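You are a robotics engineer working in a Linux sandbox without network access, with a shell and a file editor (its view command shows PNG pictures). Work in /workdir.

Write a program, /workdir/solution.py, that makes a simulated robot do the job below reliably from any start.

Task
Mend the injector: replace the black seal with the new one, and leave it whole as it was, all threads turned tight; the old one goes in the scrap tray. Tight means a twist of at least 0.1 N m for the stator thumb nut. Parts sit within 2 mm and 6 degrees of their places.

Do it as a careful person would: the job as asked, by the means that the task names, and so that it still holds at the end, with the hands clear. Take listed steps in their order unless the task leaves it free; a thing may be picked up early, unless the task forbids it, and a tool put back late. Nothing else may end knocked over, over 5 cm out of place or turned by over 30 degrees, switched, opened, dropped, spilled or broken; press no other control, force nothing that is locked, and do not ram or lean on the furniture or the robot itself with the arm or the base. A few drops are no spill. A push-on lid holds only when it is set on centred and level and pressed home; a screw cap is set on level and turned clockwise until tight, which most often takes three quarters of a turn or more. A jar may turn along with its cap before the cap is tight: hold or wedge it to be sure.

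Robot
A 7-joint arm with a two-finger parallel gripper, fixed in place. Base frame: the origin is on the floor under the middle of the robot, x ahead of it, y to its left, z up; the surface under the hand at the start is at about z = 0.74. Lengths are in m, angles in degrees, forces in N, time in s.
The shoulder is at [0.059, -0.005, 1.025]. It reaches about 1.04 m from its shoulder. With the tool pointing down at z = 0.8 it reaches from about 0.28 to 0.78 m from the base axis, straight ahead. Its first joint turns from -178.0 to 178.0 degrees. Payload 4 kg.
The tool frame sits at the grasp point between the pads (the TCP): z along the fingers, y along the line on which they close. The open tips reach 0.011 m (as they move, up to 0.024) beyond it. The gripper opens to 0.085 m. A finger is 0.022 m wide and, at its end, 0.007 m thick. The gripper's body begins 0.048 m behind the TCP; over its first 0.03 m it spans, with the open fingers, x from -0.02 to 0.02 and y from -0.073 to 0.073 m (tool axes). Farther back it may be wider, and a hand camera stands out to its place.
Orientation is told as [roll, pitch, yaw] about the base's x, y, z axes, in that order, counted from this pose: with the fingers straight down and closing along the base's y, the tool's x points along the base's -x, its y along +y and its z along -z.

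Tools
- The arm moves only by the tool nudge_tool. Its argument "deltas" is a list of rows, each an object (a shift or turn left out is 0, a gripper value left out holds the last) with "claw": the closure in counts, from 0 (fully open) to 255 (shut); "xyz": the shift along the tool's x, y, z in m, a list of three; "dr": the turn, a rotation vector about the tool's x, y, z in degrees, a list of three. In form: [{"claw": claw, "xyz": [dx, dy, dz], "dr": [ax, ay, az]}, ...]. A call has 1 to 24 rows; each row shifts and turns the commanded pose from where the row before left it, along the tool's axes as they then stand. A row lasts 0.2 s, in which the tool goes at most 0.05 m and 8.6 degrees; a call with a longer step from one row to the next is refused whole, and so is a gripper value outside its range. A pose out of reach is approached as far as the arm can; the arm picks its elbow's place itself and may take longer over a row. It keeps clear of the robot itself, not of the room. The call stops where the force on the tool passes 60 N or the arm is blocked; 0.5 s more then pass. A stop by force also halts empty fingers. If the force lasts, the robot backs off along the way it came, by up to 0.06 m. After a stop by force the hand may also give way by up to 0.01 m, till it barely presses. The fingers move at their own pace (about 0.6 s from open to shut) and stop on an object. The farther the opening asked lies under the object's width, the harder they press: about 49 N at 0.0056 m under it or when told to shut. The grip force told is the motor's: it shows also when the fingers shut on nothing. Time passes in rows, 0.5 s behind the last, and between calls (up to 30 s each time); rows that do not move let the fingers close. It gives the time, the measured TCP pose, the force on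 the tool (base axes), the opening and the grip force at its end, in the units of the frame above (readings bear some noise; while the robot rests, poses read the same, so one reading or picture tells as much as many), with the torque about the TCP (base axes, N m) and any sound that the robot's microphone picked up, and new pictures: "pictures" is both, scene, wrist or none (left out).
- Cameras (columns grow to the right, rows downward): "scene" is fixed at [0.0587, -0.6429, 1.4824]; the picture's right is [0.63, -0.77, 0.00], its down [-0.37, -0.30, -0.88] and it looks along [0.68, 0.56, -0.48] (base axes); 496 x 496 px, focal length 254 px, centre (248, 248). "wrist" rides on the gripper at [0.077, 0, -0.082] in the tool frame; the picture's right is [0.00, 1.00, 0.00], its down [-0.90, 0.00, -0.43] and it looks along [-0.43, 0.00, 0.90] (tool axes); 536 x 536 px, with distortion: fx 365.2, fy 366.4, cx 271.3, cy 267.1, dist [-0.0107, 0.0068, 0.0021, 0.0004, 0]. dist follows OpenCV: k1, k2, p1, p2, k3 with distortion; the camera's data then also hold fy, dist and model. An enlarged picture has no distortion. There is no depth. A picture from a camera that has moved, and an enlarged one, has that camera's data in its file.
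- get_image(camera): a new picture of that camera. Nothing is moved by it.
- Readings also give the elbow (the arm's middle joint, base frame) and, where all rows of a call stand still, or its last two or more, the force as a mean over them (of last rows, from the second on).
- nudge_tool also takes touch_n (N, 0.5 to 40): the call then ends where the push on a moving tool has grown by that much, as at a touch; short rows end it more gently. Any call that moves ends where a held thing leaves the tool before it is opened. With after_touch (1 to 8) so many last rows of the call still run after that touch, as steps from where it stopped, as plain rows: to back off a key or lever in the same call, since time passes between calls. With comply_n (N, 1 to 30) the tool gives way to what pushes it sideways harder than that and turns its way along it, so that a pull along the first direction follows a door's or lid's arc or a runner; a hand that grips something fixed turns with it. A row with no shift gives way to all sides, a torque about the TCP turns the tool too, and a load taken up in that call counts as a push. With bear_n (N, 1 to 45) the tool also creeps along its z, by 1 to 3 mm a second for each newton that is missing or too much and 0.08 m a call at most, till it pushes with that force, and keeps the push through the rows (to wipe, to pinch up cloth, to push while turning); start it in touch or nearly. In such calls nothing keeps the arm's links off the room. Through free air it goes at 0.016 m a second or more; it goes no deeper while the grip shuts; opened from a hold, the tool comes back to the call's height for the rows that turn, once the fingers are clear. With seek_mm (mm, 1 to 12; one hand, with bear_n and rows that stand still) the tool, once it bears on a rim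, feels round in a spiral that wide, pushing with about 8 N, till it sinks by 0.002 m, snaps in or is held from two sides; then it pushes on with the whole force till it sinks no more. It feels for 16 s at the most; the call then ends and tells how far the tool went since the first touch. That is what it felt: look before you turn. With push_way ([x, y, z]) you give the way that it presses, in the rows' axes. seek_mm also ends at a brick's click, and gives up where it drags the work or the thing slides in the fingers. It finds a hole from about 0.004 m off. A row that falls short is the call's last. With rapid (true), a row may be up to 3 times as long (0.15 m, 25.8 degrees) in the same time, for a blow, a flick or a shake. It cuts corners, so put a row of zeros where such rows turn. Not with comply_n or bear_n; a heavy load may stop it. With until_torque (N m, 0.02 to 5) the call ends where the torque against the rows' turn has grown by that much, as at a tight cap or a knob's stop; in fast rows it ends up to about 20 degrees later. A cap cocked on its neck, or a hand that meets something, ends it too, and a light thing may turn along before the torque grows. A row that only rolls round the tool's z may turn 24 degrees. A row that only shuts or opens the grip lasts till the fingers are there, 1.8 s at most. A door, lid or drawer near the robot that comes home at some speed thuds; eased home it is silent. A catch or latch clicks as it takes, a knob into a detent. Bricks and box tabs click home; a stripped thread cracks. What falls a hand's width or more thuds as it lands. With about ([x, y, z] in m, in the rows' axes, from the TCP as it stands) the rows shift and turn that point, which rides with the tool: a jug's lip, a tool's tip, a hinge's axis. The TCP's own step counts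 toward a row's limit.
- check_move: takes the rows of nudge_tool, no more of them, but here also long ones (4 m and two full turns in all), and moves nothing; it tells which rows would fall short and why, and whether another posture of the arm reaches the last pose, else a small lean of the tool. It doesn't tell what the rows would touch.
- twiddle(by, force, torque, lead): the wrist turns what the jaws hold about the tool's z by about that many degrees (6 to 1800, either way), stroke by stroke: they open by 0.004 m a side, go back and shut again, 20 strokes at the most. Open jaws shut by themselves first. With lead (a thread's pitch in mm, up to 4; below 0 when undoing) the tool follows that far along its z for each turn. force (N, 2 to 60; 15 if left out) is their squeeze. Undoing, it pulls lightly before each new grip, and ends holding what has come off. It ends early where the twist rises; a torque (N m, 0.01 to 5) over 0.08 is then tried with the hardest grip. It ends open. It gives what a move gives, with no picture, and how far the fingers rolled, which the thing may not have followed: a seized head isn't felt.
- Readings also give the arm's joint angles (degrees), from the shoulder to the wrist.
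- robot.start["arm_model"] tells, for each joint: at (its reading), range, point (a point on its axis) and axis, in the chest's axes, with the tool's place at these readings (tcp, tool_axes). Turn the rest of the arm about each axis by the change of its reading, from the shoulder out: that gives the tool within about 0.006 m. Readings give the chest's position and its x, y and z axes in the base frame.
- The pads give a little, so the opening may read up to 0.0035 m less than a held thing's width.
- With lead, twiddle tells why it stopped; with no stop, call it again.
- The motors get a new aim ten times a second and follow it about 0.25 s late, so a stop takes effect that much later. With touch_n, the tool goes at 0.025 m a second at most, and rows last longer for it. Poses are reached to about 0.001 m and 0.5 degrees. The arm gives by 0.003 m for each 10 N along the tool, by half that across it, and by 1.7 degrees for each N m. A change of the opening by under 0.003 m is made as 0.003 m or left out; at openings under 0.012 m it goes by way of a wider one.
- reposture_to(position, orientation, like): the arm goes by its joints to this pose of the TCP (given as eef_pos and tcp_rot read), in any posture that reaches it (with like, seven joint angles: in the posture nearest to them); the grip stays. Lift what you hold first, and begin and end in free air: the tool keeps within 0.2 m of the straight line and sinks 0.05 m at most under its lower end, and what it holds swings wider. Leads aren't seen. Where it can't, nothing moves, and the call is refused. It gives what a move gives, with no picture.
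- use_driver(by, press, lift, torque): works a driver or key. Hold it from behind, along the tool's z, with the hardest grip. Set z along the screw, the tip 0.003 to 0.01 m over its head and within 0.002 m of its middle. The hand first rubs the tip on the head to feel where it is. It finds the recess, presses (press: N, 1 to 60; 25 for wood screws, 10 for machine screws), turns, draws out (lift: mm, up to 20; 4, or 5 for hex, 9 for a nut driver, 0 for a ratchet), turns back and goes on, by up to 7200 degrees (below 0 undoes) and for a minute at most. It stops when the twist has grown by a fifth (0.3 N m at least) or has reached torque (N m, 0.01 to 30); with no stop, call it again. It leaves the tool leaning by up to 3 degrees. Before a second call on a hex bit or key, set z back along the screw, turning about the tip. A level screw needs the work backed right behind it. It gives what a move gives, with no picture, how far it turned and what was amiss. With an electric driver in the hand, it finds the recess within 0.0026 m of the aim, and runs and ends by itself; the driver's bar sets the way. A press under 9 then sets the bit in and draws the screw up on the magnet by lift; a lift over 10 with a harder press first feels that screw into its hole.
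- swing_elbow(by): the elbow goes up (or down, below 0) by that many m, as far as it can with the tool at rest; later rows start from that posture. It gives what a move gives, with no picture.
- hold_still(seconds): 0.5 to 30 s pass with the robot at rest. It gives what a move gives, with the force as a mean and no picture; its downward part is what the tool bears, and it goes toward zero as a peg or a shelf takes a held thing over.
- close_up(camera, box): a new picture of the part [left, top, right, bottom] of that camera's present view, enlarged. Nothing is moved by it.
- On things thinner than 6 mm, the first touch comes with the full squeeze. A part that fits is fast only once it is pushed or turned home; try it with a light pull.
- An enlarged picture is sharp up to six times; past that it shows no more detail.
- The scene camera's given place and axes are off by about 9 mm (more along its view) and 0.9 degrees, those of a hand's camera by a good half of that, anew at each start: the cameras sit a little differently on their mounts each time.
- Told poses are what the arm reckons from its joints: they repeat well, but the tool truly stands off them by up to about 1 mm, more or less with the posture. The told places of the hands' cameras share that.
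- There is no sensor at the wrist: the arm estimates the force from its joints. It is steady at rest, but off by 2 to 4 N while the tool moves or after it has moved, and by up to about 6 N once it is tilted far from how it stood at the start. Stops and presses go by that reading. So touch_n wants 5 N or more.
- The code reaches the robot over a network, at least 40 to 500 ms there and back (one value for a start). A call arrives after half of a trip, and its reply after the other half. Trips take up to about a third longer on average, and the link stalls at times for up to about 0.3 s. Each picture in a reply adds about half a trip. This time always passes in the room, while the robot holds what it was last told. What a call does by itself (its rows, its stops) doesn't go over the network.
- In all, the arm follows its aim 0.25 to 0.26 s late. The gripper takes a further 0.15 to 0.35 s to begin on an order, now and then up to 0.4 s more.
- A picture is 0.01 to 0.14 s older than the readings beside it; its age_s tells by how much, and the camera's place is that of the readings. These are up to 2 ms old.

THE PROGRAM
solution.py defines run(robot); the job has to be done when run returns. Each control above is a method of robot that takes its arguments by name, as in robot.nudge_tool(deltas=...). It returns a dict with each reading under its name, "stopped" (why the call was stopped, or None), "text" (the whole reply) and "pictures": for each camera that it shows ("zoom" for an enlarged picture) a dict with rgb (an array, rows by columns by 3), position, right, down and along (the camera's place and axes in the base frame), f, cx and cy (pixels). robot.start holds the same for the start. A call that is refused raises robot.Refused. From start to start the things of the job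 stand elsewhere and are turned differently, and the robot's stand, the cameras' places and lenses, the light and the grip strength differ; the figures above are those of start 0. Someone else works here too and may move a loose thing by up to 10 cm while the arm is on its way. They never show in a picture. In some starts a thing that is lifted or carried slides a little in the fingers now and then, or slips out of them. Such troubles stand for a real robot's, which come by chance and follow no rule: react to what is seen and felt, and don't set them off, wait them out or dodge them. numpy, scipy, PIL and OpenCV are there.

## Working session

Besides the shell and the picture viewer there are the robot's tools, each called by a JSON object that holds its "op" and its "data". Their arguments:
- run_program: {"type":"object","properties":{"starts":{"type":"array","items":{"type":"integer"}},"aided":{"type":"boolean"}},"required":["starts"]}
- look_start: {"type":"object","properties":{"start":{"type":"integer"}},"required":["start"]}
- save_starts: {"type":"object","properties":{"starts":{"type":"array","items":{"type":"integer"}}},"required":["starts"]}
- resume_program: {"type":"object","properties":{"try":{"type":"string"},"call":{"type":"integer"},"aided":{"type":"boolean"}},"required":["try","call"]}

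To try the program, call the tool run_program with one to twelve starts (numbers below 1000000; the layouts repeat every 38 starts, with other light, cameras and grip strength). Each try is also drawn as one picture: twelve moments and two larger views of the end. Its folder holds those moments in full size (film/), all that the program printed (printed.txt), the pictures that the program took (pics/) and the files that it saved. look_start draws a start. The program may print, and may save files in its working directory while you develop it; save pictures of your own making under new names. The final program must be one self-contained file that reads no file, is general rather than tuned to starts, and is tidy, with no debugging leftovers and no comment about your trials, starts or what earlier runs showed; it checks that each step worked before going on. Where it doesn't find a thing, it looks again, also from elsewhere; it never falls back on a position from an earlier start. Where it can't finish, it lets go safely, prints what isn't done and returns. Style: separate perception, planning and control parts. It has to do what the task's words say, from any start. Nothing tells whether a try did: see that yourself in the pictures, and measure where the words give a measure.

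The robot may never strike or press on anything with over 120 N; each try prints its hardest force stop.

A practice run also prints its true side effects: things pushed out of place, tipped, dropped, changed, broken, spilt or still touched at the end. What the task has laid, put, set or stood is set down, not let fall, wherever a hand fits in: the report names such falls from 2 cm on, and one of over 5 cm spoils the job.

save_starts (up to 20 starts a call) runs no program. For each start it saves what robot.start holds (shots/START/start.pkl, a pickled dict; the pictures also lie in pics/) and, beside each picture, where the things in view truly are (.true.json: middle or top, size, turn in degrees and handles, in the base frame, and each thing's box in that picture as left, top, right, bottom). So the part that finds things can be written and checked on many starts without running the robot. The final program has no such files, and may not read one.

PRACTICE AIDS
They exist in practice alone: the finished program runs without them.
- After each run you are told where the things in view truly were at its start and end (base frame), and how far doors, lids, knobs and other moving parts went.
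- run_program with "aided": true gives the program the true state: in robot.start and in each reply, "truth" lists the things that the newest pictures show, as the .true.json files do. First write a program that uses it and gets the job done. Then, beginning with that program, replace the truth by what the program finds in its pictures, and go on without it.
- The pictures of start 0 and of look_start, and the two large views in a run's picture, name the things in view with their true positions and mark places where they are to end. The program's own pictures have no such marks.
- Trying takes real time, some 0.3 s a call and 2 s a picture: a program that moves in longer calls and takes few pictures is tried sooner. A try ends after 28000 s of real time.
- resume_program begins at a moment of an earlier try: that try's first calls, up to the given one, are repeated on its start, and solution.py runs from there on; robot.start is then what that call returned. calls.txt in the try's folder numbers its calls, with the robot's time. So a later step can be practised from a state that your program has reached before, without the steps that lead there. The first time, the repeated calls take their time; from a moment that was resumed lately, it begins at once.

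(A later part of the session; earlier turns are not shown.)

View /workdir/dev/ms0.png

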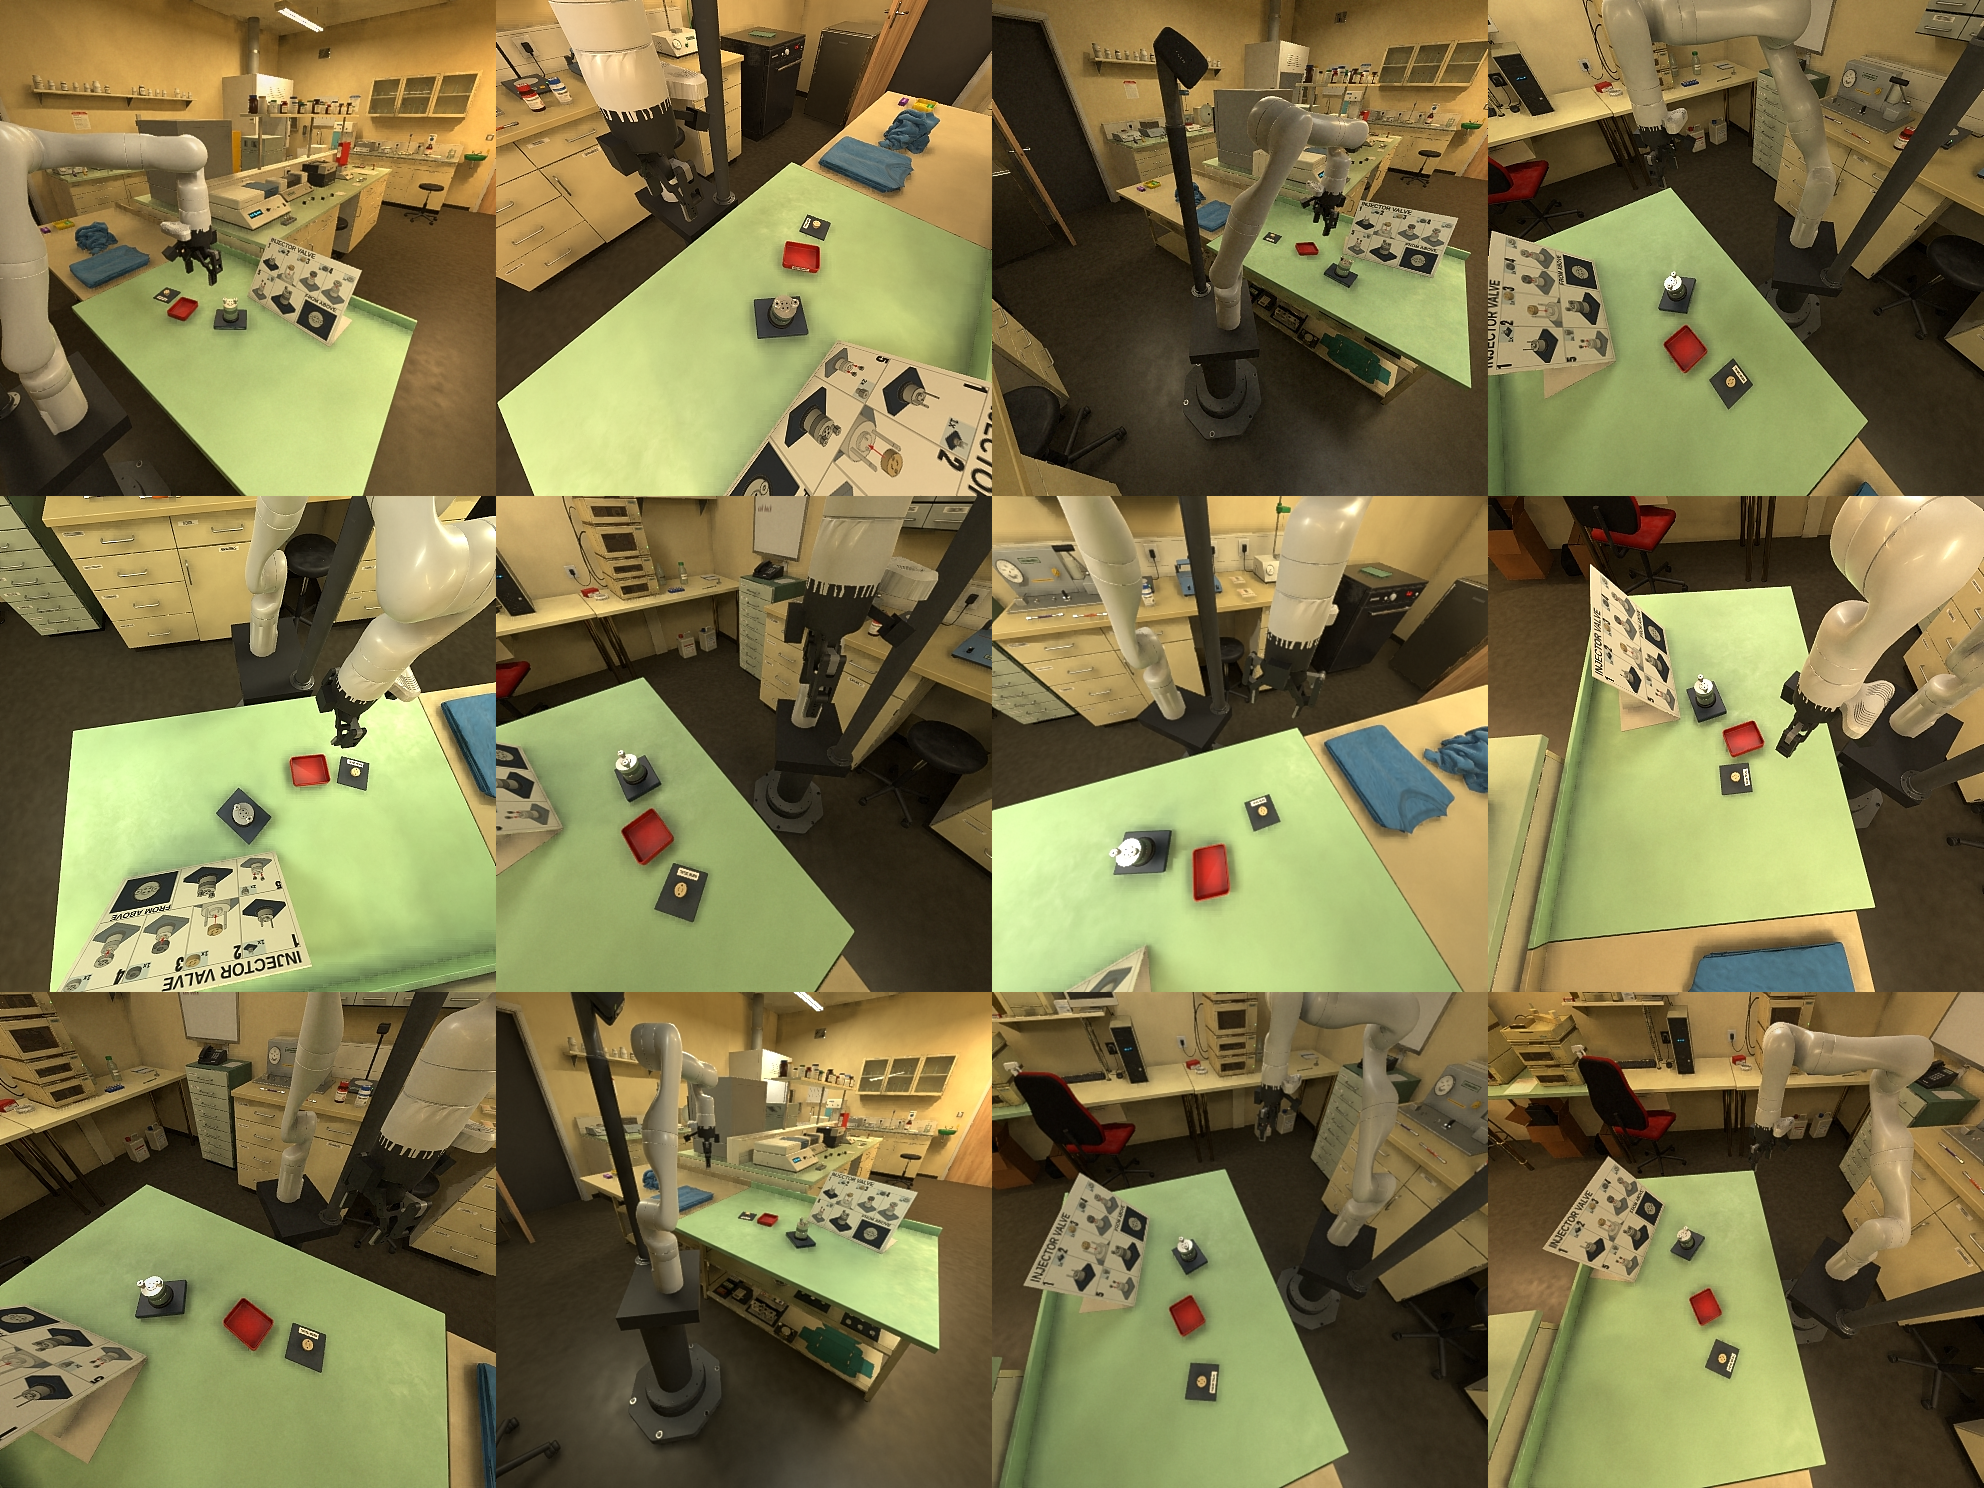

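```bash
cd /workdir; cat > dev/lib0.py <<'E'
import numpy as np, cv2, json, pickle
from scipy.spatial.transform import Rotation as Rot
R0=np.diag([-1.,1.,-1.])
def rmat(rpy): return Rot.from_euler('xyz',rpy,degrees=True).as_matrix()@R0
def down(yaw): return rmat([0,0,yaw])
class Arm:
    def __init__(s,robot):
        s.r=robot; s.last=robot.start; s.p=np.array(s.last['eef_pos']); s.R=rmat(s.last['tcp_rot']); s.n=0
    def upd(s,rep):
        s.last=rep; return rep
    def pos(s): return np.array(s.last['eef_pos'])
    def rot(s): return rmat(s.last['tcp_rot'])
    def rows(s,p,R,step=0.04,ang=8.0,claw=None,p0=None,Ra=None):
        p0=s.pos() if p0 is None else p0; Ra=s.rot() if Ra is None else Ra
        rv=Rot.from_matrix(Ra.T@R).as_rotvec(degrees=True); d=np.array(p)-p0
        n=max(1,int(np.ceil(max(np.linalg.norm(d)/step,np.linalg.norm(rv)/ang))))
        out=[];Rc=Ra.copy()
        for i in range(n):
            row={'xyz':(Rc.T@d/n).tolist(),'dr':(rv/n).tolist()}
            if claw is not None: row['claw']=claw
            out.append(row); Rc=Rc@Rot.from_rotvec(rv/n,degrees=True).as_matrix()
        return out
    def go(s,p,R,step=0.04,ang=8.0,claw=None,**kw):
        rows=s.rows(p,R,step,ang,claw)
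        for i in range(0,len(rows),24):
            rep=s.upd(s.r.nudge_tool(deltas=rows[i:i+24],**kw))
            if rep['stopped']: print('STOP',rep['stopped']); break
        return rep
    def save(s,name,pic):
        cv2.imwrite(name+'.png',pic['rgb'][...,::-1])
        pickle.dump(pic,open(name+'.pkl','wb'))
def project(pic,P):
    d=np.array(P)-pic['position']; z=d@pic['along']
    return np.array([pic['cx']+pic['f']*(d@pic['right'])/z, pic['cy']+pic.get('fy',pic['f'])*(d@pic['down'])/z])
def zoom(a,P,half,name):
    pic=a.r.get_image(camera='wrist')['pictures']['wrist']
    u,v=project(pic,P); 
    z=a.r.close_up(camera='wrist',box=[int(max(0,u-half)),int(max(0,v-half)),int(min(536,u+half)),int(min(536,v+half))])
    a.save(name,z['pictures']['zoom']); return z
E
cat dev/lib0.py > solution.py; cat >> solution.py <<'E'
def run(robot):
    a=Arm(robot)
    print(robot.start.get('truth'))
    V=np.array([0.618,-0.107,0.83])
    # card
    rep=a.go([0.55,-0.15,1.1],rmat([0,-35,-10]),pictures='both'); print(rep['text']); print(rep.keys())
    z=robot.close_up(camera='wrist',box=[0,0,536,536]); print(z['text']); print({k:(v if k!='rgb' else v.shape) for k,v in z['pictures']['zoom'].items()})
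    for b in ([100,50,300,250],[250,50,450,250],[100,200,300,400],[250,200,450,400]):
        robot.close_up(camera='wrist',box=b)
    rep=a.go(V+[0,0,0.08],down(0),pictures='wrist'); print(rep['text'])
    zoom(a,V,100,'v1')
    rep=a.go(V+[-0.06,0,0.03],rmat([0,-30,0]),pictures='wrist'); print(rep['text'])
    zoom(a,V,130,'v2')
    rep=a.go(V+[0.05,0,0.09],down(0),pictures='wrist'); print(rep['text'])
    zoom(a,V,90,'v3')
    rep=a.go([0.45,0.15,1.0],down(0),pictures='wrist'); print(rep['text']); print(rep['truth'])
    S=[t for t in rep['truth'] if t['name']=='new seal'][0]['centre']; S=np.array(S)
    rep=a.go(S+[0,0,0.05],down(0),pictures='wrist'); print(rep['text'])
    zoom(a,S,70,'s1')
    rep=a.go(S+[0.06,0,0.05],down(0),pictures='wrist'); print(rep['text'])
    zoom(a,S,70,'s2')
E
```

```text
(no output)
```

{"op": "run_program", "data": {"starts": [0], "aided": true}}

```text
start 0: the program ran to its end; ended at 20 s after 22 calls; force stops 0; side effects: none; picture: runs/005_start0/film.png
truly, at the start (base frame, m): valve stand middle [0.618, -0.107, 0.791], turned -52.0 degrees; stator ring middle [0.618, -0.107, 0.811], turned -52.0 degrees; stator head middle [0.618, -0.107, 0.827], turned -52.0 degrees; stator thumb nut middle [0.605, -0.091, 0.846], turned -52.0 degrees; stator thumb nut middle [0.631, -0.124, 0.846], turned -52.0 degrees; scrap top [0.534, 0.093, 0.744], turned -164.0 degrees
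truly, at the end (base frame, m): valve stand middle [0.618, -0.107, 0.791], turned -52.0 degrees; new seal middle [0.553, 0.235, 0.759], turned -76.0 degrees; stator ring middle [0.618, -0.107, 0.811], turned -52.0 degrees; stator head middle [0.618, -0.107, 0.827], turned -52.0 degrees; scrap top [0.534, 0.093, 0.744], turned -164.0 degrees; seal board middle [0.553, 0.235, 0.747], turned -76.0 degrees; scrap tray middle [0.534, 0.093, 0.754], turned -164.0 degrees
: [0.4493, 0.1493, 1.0028]
tcp_rot: [0.3, 0.1, 0.2]
contact_force: [-0.1, -3.6, 1.5]
wrist_torque: [0.47, -0.05, 0.22]
finger_gap: 0.0851
grasp_force: 0.0
joint angles: [64.3, 25.5, 63.9, 95.7, -24.0, 73.9, -175.5]
elbow: [0.1491, 0.1641, 1.4019]
joints allow a turn about the tool's z of: [40.0, -360.0]
chest position: [-0.0, 0.0, 1.0248]
chest axes: [[1.0, 0.0001, 0.0], [-0.0001, 1.0, 0.0], [0.0, 0.0, 1.0]]
[{'name': 'valve stand', 'centre': [0.618, -0.107, 0.791], 'size': [0.13, 0.1, 0.103], 'yaw': -52.0, 'tilt': 0, 'foot_top_z': [0.74, 0.843]}, {'name': 'new seal', 'centre': [0.553, 0.235, 0.759], 'size': [0.025, 0.025, 0.009], 'yaw': -76.0, 'tilt': 0, 'foot_top_z': [0.755, 0.764]}, {'name': 'stator ring', 'centre': [0.618, -0.107, 0.811], 'size': [0.055, 0.055, 0.018], 'yaw': -52.0, 'tilt': 0, 'foot_top_z': [0.802, 0.82]}, {'name': 'stator head', 'centre': [0.618, -0.107, 0.827], 'size': [0.055, 0.055, 0.02], 'yaw': -52.0, 'tilt': 0, 'foot_top_z': [0.817, 0.838]}, {'name': 'stator thumb nut', 'centre': [0.605, -0.091, 0.846], 'size': [0.017, 0.017, 0.022], 'yaw': -52.0, 'tilt': 0, 'foot_top_z': [0.835, 0.857]}, {'name': 'stator thumb nut', 'centre': [0.631, -0.124, 0.846], 'size': [0.017, 0.017, 0.022], 'yaw': -52.0, 'tilt': 0, 'foot_top_z': [0.835, 0.857]}, {'name': 'scrap', 'top': [0.534, 0.093, 0.744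], 'size': [0.104, 0.084], 'yaw': -164.0}, {'name': 'scrap tray', 'centre': [0.534, 0.093, 0.754], 'size': [0.11, 0.09, 0.028], 'yaw': -164.0, 'tilt': 0, 'foot_top_z': [0.74, 0.768]}, {'name': 'seal board', 'centre': [0.553, 0.235, 0.747], 'size': [0.09, 0.09, 0.015], 'yaw': -76.0, 'tilt': 0, 'foot_top_z': [0.74, 0.755]}]
t: 17.4
eef_pos: [0.5539, 0.2351, 0.8081]
tcp_rot: [-0.2, 0.0, 0.2]
contact_force: [-1.0, -0.7, 0.1]
wrist_torque: [0.05, -0.12, -0.1]
finger_gap: 0.0851
grasp_force: 0.0
joint angles: [55.1, 57.6, 57.9, 84.4, -50.9, 66.8, -168.4]
elbow: [0.2721, 0.289, 1.2458]
joints allow a turn about the tool's z of: [10.0, -360.0]
chest position: [-0.0, 0.0001, 1.0248]
chest axes: [[1.0, 0.0, 0.0], [0.0, 1.0, -0.0001], [0.0, 0.0001, 1.0]]
t: 19.5
eef_pos: [0.6127, 0.2341, 0.8093]
tcp_rot: [0.1, 0.4, -0.2]
contact_force: [0.0, -2.4, 0.2]
wrist_torque: [0.12, -0.21, -0.02]
finger_gap: 0.0851
grasp_force: 0.1
joint angles: [47.5, 62.0, 56.5, 70.3, -50.6, 72.9, -172.3]
elbow: [0.319, 0.27, 1.2181]
joints allow a turn about the tool's z of: [10.0, -360.0]
chest position: [-0.0, 0.0, 1.0248]
chest axes: [[1.0, 0.0, 0.0], [0.0, 1.0, 0.0], [0.0, 0.0, 1.0]]
```

```bash
cd /workdir/runs/005_start0; ls -R . | head -80; cat calls.txt; head -60 printed.txt
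```

```text
.:
calls.txt
film
film.png
pics
printed.txt
s1.pkl
s1.png
s2.pkl
s2.png
solution.py
v1.pkl
v1.png
v2.pkl
v2.png
v3.pkl
v3.png

./film:
00_0s.png
01_0s.png
02_2s.png
03_2s.png
04_9s.png
05_9s.png
06_15s.png
07_15s.png
08_20s.png
09_20s.png
10_20s.png
11_20s.png

./pics:
000_scene.json
000_scene.png
000_wrist.json
000_wrist.png
001_scene.json
001_scene.png
001_wrist.json
001_wrist.png
002_zoom.json
002_zoom.png
003_zoom.json
003_zoom.png
004_zoom.json
004_zoom.png
005_zoom.json
005_zoom.png
006_zoom.json
006_zoom.png
007_wrist.json
007_wrist.png
008_wrist.json
008_wrist.png
009_zoom.json
009_zoom.png
010_wrist.json
010_wrist.png
012_wrist.json
012_wrist.png
013_zoom.json
013_zoom.png
014_wrist.json
014_wrist.png
015_wrist.json
015_wrist.png
016_zoom.json
016_zoom.png
017_wrist.json
017_wrist.png
019_wrist.json
019_wrist.png
020_wrist.json
020_wrist.png
021_zoom.json
021_zoom.png
022_wrist.json
022_wrist.png
023_wrist.json
1 1.7 s nudge_tool
2 2.1 s close_up
3 2.5 s close_up
4 2.8 s close_up
5 3.2 s close_up
6 3.5 s close_up
7 5.6 s nudge_tool
8 6.0 s get_image
9 6.3 s close_up
10 8.6 s nudge_tool
11 9.0 s get_image
12 9.3 s close_up
13 11.7 s nudge_tool
14 12.1 s get_image
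15 12.4 s close_up
16 15.2 s nudge_tool
17 17.4 s nudge_tool
18 17.9 s get_image
19 18.2 s close_up
20 19.5 s nudge_tool
21 19.9 s get_image
22 20.3 s close_up
[{'name': 'valve stand', 'centre': [0.618, -0.107, 0.791], 'size': [0.13, 0.1, 0.103], 'yaw': -52.0, 'tilt': 0, 'foot_top_z': [0.74, 0.843]}, {'name': 'stator ring', 'centre': [0.618, -0.107, 0.811], 'size': [0.055, 0.055, 0.018], 'yaw': -52.0, 'tilt': 0, 'foot_top_z': [0.802, 0.82]}, {'name': 'stator head', 'centre': [0.618, -0.107, 0.827], 'size': [0.055, 0.055, 0.02], 'yaw': -52.0, 'tilt': 0, 'foot_top_z': [0.817, 0.838]}, {'name': 'stator thumb nut', 'centre': [0.605, -0.091, 0.846], 'size': [0.017, 0.017, 0.022], 'yaw': -52.0, 'tilt': 0, 'foot_top_z': [0.835, 0.857]}, {'name': 'stator thumb nut', 'centre': [0.631, -0.124, 0.846], 'size': [0.017, 0.017, 0.022], 'yaw': -52.0, 'tilt': 0, 'foot_top_z': [0.835, 0.857]}, {'name': 'scrap', 'top': [0.534, 0.093, 0.744], 'size': [0.104, 0.084], 'yaw': -164.0}]
t: 1.7
eef_pos: [0.5503, -0.1498, 1.1005]
tcp_rot: [-0.1, -34.9, -9.8]
contact_force: [-0.9, -1.4, 0.6]
wrist_torque: [-0.06, -0.11, -0.05]
finger_gap: 0.0851
grasp_force: 0.1
joint angles: [-4.4, 4.7, 18.1, 102.1, -13.1, 39.8, -160.3]
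elbow: [0.0961, -0.008, 1.444]
joints allow a turn about the tool's z of: [10.0, -340.0]
chest position: [-0.0, 0.0, 1.0248]
chest axes: [[1.0, 0.0, 0.0], [0.0, 1.0, 0.0], [0.0, 0.0, 1.0]]
dict_keys(['stopped', 'text', 't', 'eef_pos', 'tcp_rot', 'contact_force', 'wrist_torque', 'finger_gap', 'grasp_force', 'joint angles', 'elbow', "joints allow a turn about the tool's z of", 'chest position', 'chest axes', 'truth', 'pictures'])
0.99 times; it has an f, cx and cy of its own
{'position': array([ 0.4418, -0.13  ,  1.1232]), 'right': array([ 0.1686,  0.9857, -0.0011]), 'down': array([ 0.4859, -0.0822,  0.8701]), 'along': array([ 0.8576, -0.1473, -0.4928]), 'f': 362.8, 'cx': 271.5, 'cy': 268.5, 'age_s': 0.04, 'rgb': (536, 536, 3)}
t: 5.6
eef_pos: [0.6184, -0.107, 0.9098]
tcp_rot: [0.0, 0.0, 0.0]
contact_force: [0.7, -1.1, -0.2]
wrist_torque: [0.21, -0.02, 0.11]
finger_gap: 0.0851
grasp_force: 0.1
joint angles: [-2.3, 41.8, 16.7, 71.7, -11.9, 68.2, -160.7]
elbow: [0.3409, -0.0173, 1.337]
joints allow a turn about the tool's z of: [40.0, -360.0]
chest position: [-0.0, 0.0, 1.0248]
chest axes: [[1.0, 0.0, 0.0], [0.0, 1.0, 0.0], [0.0, 0.0, 1.0]]
t: 8.6
eef_pos: [0.5581, -0.1072, 0.8602]
tcp_rot: [-0.1, -30.4, -0.1]
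contact_force: [0.2, 1.1, -0.9]
wrist_torque: [-0.32, -0.01, 0.04]
finger_gap: 0.0851
grasp_force: 0.1
joint angles: [-28.9, 29.0, -15.4, 120.9, -32.5, 1.9, -130.7]
elbow: [0.235, -0.1031, 1.3941]
joints allow a turn about the tool's z of: [90.0, -360.0]
chest position: [-0.0, 0.0, 1.0248]
chest axes: [[1.0, 0.0, 0.0], [0.0, 1.0, 0.0], [0.0, 0.0, 1.0]]
t: 11.7
eef_pos: [0.6674, -0.107, 0.9185]
tcp_rot: [-0.2, 0.2, -0.2]
contact_force: [-0.5, -1.1, 0.6]
wrist_torque: [0.11, -0.04, 0.11]
finger_gap: 0.0851
grasp_force: 0.0
joint angles: [-0.9, 48.8, 21.5, 56.8, -16.1, 77.1, -161.0]
elbow: [0.3779, -0.011, 1.3]
joints allow a turn about the tool's z of: [20.0, -360.0]
chest position: [-0.0, 0.0, 1.0248]
chest axes: [[1.0, 0.0, 0.0], [0.0, 1.0, 0.0], [0.0, 0.0, 1.0]]
t: 15.2
eef_pos: [0.4493, 0.1493, 1.0028]
tcp_rot: [0.3, 0.1, 0.2]
contact_force: [-0.1, -3.6, 1.5]
wrist_torque: [0.47, -0.05, 0.22]
finger_gap: 0.0851
grasp_force: 0.0
joint angles: [64.3, 25.5, 63.9, 95.7, -24.0, 73.9, -175.5]
```

View /workdir/runs/005_start0/pics/002_zoom.png

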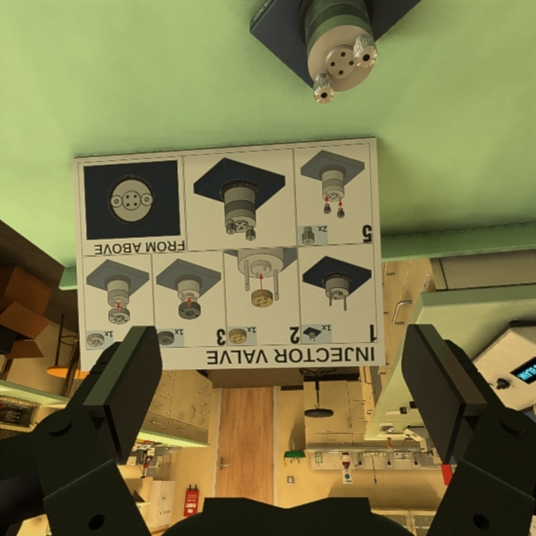

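```bash
cd /workdir; cat > dev/mont.py <<'E'
import sys,cv2,numpy as np
out=sys.argv[1]; cols=int(sys.argv[2]); fs=sys.argv[3:]
ims=[]
for f in fs:
    im=cv2.imread(f); im=cv2.resize(im,(536,536)) if im.shape[:2]!=(536,536) else im
    cv2.putText(im,f.split('/')[-1][:-4],(4,16),0,0.5,(0,255,255),1); ims.append(im)
while len(ims)%cols: ims.append(np.zeros_like(ims[0]))
cv2.imwrite(out,np.vstack([np.hstack(ims[i:i+cols]) for i in range(0,len(ims),cols)]))
E
r=runs/005_start0; python3 dev/mont.py dev/a.png 2 $r/pics/00[3456]_zoom.png; python3 dev/mont.py dev/b.png 3 $r/v?.png $r/s?.png $r/pics/014_wrist.png
```

```text
(no output)
```

View /workdir/dev/a.png

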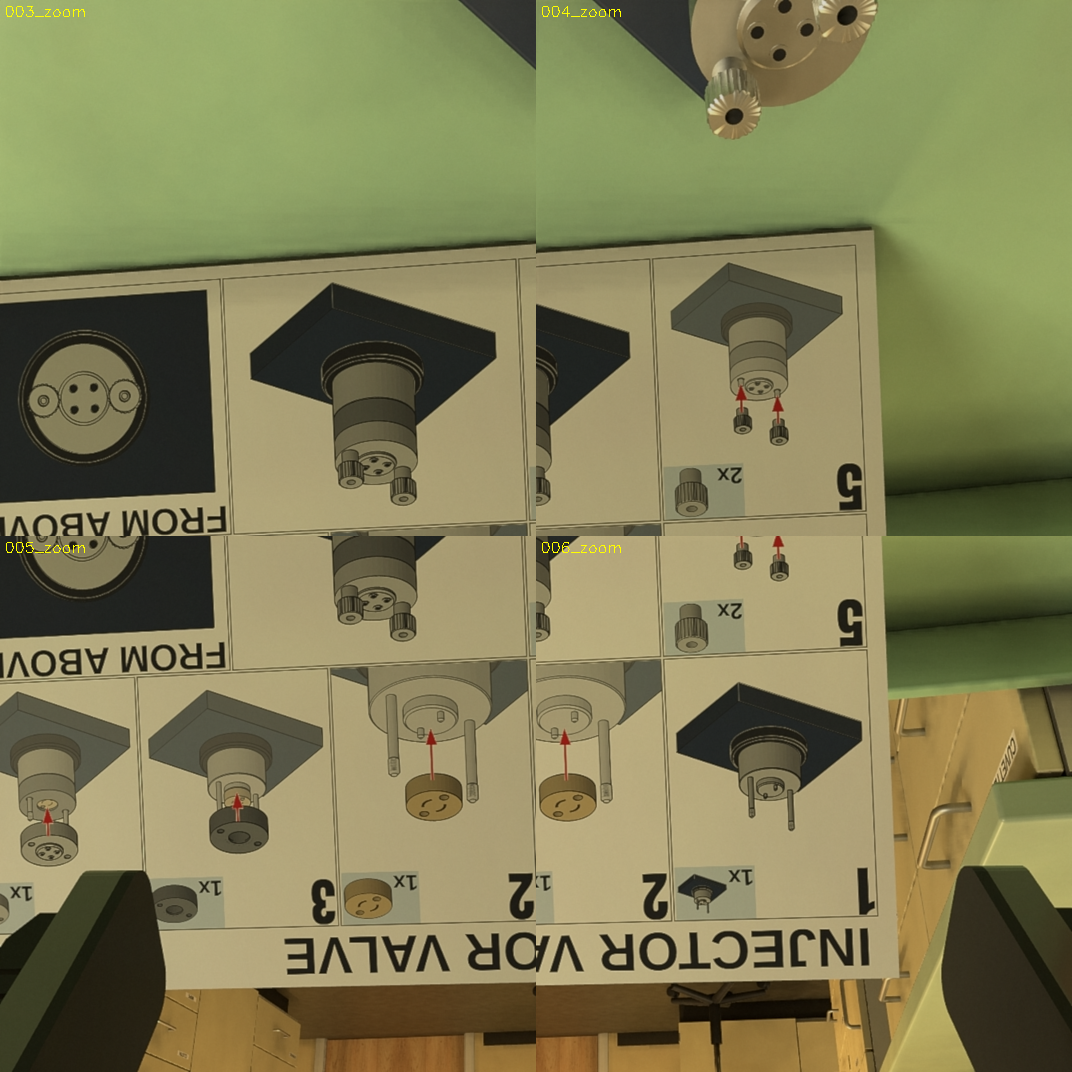

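View /workdir/dev/b.png

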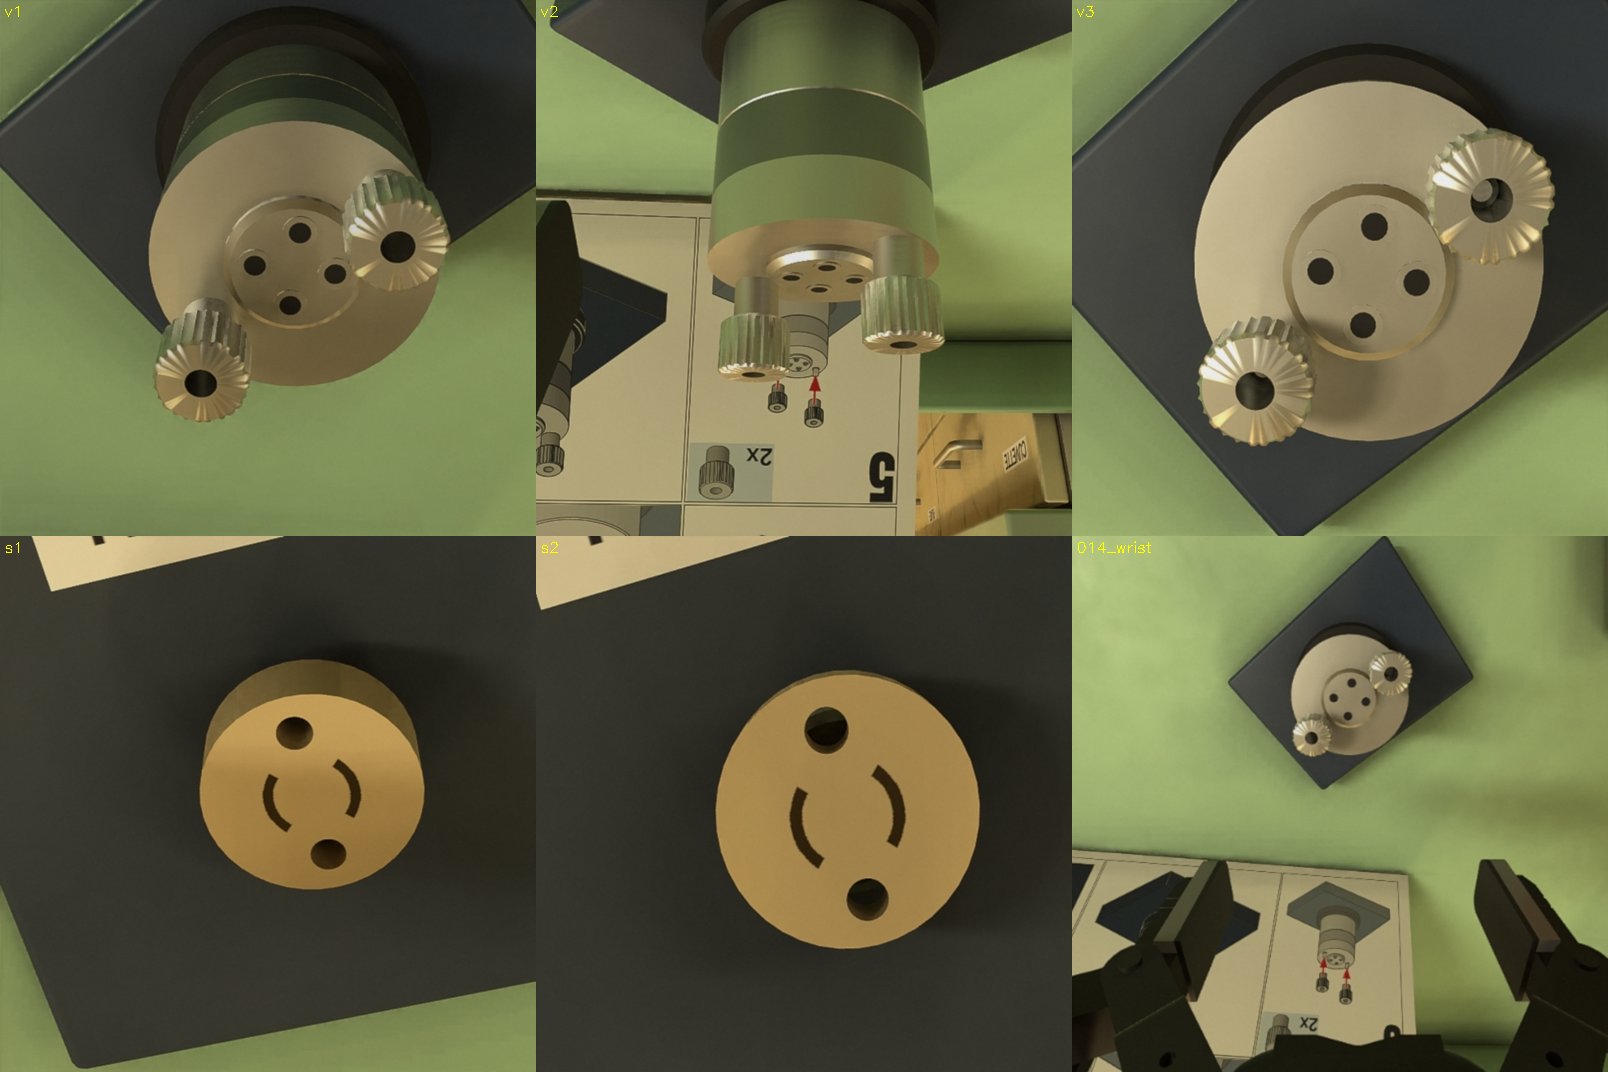

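```bash
cd /workdir; cat dev/lib0.py > solution.py; cat >> solution.py <<'E'
def show(tag,rep):
    print(tag,rep['t'],rep['eef_pos'],rep['tcp_rot'],'F',rep['contact_force'],'T',rep['wrist_torque'],'gap',rep['finger_gap'],rep['grasp_force'],'j',rep['joint angles'],rep['stopped'])
def run(robot):
    a=Arm(robot)
    V=np.array([0.618,-0.107,0.835])
    show('a',a.go(V+[0,0,0.12],down(-52)))
    for i in range(2): show('zero',a.upd(robot.nudge_tool(deltas=[{}])))
    for d in ([0.0003,0,0],[0.0003,0,0],[0.0003,0,0],[0.0003,0,0],[-0.0003,0,0],[-0.0003,0,0],[-0.0003,0,0],[-0.0003,0,0],[0,0.001,0],[0,-0.001,0],[0,0,0.001],[0,0,-0.001],[0,0,0.01],[0,0,-0.01]):
        show(str(d),a.upd(robot.nudge_tool(deltas=[{'xyz':d}])))
    show('hold',a.upd(robot.hold_still(seconds=2)))
    k=0
    for yaw,off,h in ((-52,0.05,0.08),(-52,0.0,0.06),(-97,0.05,0.08),(-142,0.05,0.08),(-142,0.0,0.06),(-187,0.05,0.08),(-232,0.05,0.08),(-232,0.0,0.06),(-232,0.05,0.16),(-142,0.03,0.05)):
        R=down(yaw)
        rep=a.go(V+[0,0,h]-R[:,0]*off,R,pictures='wrist'); show('v',rep)
        u,v=project(rep['pictures']['wrist'],V); half=90
        z=robot.close_up(camera='wrist',box=[int(u-half),int(v-half),int(u+half),int(v+half)])
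        pic=z['pictures']['zoom']; pic['rep']={k:v for k,v in z.items() if k!='pictures'}; pic['rep0']={k:v for k,v in rep.items() if k!='pictures'}; pic['w']=rep['pictures']['wrist']
        a.save(f'c{k}',pic); k+=1
    print(z.keys())
    a.go(V+[0,0,0.08],down(-142))
    for c in (0,50,100,150,170,180,190,200,210,220,230,255,150):
        rep=a.upd(robot.nudge_tool(deltas=[{'claw':c}])); show(f'claw {c}',rep)
    N=np.array([0.605,-0.091,0.853])
    show('over',a.go(N+[0,0,0.04],down(-142),claw=160,pictures='wrist'))
    show('at',a.go(N+[0,0,-0.0],down(-142),step=0.01,pictures='both'))
    for i in range(3):
        rep=a.upd(robot.twiddle(by=-720,force=15,lead=-0.8)); print(rep['text'])
        print(robot.get_image(camera='wrist').get('truth'))
E
```

```text
(no output)
```

{"op": "run_program", "data": {"starts": [0], "aided": true}}

```text
start 0: the program ran to its end; ended at 282 s after 60 calls; force stops 0; side effects: none; picture: runs/006_start0/film.png
truly, at the start (base frame, m): valve stand middle [0.618, -0.107, 0.791], turned -52.0 degrees; stator ring middle [0.618, -0.107, 0.811], turned -52.0 degrees; stator head middle [0.618, -0.107, 0.827], turned -52.0 degrees; stator thumb nut middle [0.605, -0.091, 0.846], turned -52.0 degrees; stator thumb nut middle [0.631, -0.124, 0.846], turned -52.0 degrees; scrap top [0.534, 0.093, 0.744], turned -164.0 degrees
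truly, at the end (base frame, m): valve stand middle [0.618, -0.107, 0.791], turned -52.0 degrees; stator ring middle [0.618, -0.107, 0.811], turned -52.0 degrees; stator head middle [0.618, -0.107, 0.827], turned -52.0 degrees; stator thumb nut middle [0.605, -0.091, 0.85], turned -73.0 degrees; stator thumb nut middle [0.631, -0.124, 0.846], turned -52.0 degrees; scrap top [0.534, 0.093, 0.744], turned -164.0 degrees; scrap tray middle [0.534, 0.093, 0.754], turned -164.0 degrees; valve leaflet middle [0.861, -0.275, 0.873], turned -95.0 degrees; seal board middle [0.553, 0.235, 0.747], turned -76.0 degrees
 0.838]}, {'name': 'stator thumb nut', 'centre': [0.605, -0.091, 0.849], 'size': [0.017, 0.017, 0.022], 'yaw': -61.0, 'tilt': 0, 'foot_top_z': [0.838, 0.86]}, {'name': 'stator thumb nut', 'centre': [0.631, -0.124, 0.846], 'size': [0.017, 0.017, 0.022], 'yaw': -52.0, 'tilt': 0, 'foot_top_z': [0.835, 0.857]}, {'name': 'scrap', 'top': [0.534, 0.093, 0.744], 'size': [0.104, 0.084], 'yaw': -164.0}, {'name': 'scrap tray', 'centre': [0.534, 0.093, 0.754], 'size': [0.11, 0.09, 0.028], 'yaw': -164.0, 'tilt': 0, 'foot_top_z': [0.74, 0.768]}, {'name': 'valve leaflet', 'centre': [0.861, -0.275, 0.873], 'size': [0.42, 0.193, 0.265], 'yaw': -95.0, 'tilt': 0, 'foot_top_z': [0.74, 1.005]}, {'name': 'seal board', 'centre': [0.553, 0.235, 0.747], 'size': [0.09, 0.09, 0.015], 'yaw': -76.0, 'tilt': 0, 'foot_top_z': [0.74, 0.755]}]
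t: 281.1
eef_pos: [0.6041, -0.0914, 0.8663]
tcp_rot: [-0.8, -0.8, -141.0]
contact_force: [-1.5, -1.8, 0.8]
mean force: [-1.57, -1.89, 0.82]
wrist_torque: [0.21, -0.15, 0.07]
finger_gap: 0.0252
grasp_force: 0.1
joint angles: [-14.2, 43.3, -8.4, 77.1, 6.6, 61.2, 43.7]
elbow: [0.3381, -0.0759, 1.3319]
chest position: [-0.0, 0.0, 1.0248]
chest axes: [[1.0, 0.0, 0.0], [0.0, 1.0, 0.0], [0.0, 0.0, 1.0]]
fingers rolled: -720.0
strokes: 6
[{'name': 'valve stand', 'centre': [0.618, -0.107, 0.791], 'size': [0.13, 0.1, 0.103], 'yaw': -52.0, 'tilt': 0, 'foot_top_z': [0.74, 0.843]}, {'name': 'stator ring', 'centre': [0.618, -0.107, 0.811], 'size': [0.055, 0.055, 0.018], 'yaw': -52.0, 'tilt': 0, 'foot_top_z': [0.802, 0.82]}, {'name': 'stator head', 'centre': [0.618, -0.107, 0.827], 'size': [0.055, 0.055, 0.02], 'yaw': -52.0, 'tilt': 0, 'foot_top_z': [0.817, 0.838]}, {'name': 'stator thumb nut', 'centre': [0.605, -0.091, 0.85], 'size': [0.017, 0.017, 0.022], 'yaw': -73.0, 'tilt': 0, 'foot_top_z': [0.839, 0.861]}, {'name': 'stator thumb nut', 'centre': [0.631, -0.124, 0.846], 'size': [0.017, 0.017, 0.022], 'yaw': -52.0, 'tilt': 0, 'foot_top_z': [0.835, 0.857]}, {'name': 'scrap', 'top': [0.534, 0.093, 0.744], 'size': [0.104, 0.084], 'yaw': -164.0}, {'name': 'scrap tray', 'centre': [0.534, 0.093, 0.754], 'size': [0.11, 0.09, 0.028], 'yaw': -164.0, 'tilt': 0, 'foot_top_z': [0.74, 0.768]}, {'name': 'valve leaflet', 'centre': [0.861, -0.275, 0.873], 'size': [0.42, 0.193, 0.265], 'yaw': -95.0, 'tilt': 0, 'foot_top_z': [0.74, 1.005]}, {'name': 'seal board', 'centre': [0.553, 0.235, 0.747], 'size': [0.09, 0.09, 0.015], 'yaw': -76.0, 'tilt': 0, 'foot_top_z': [0.74, 0.755]}]
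```

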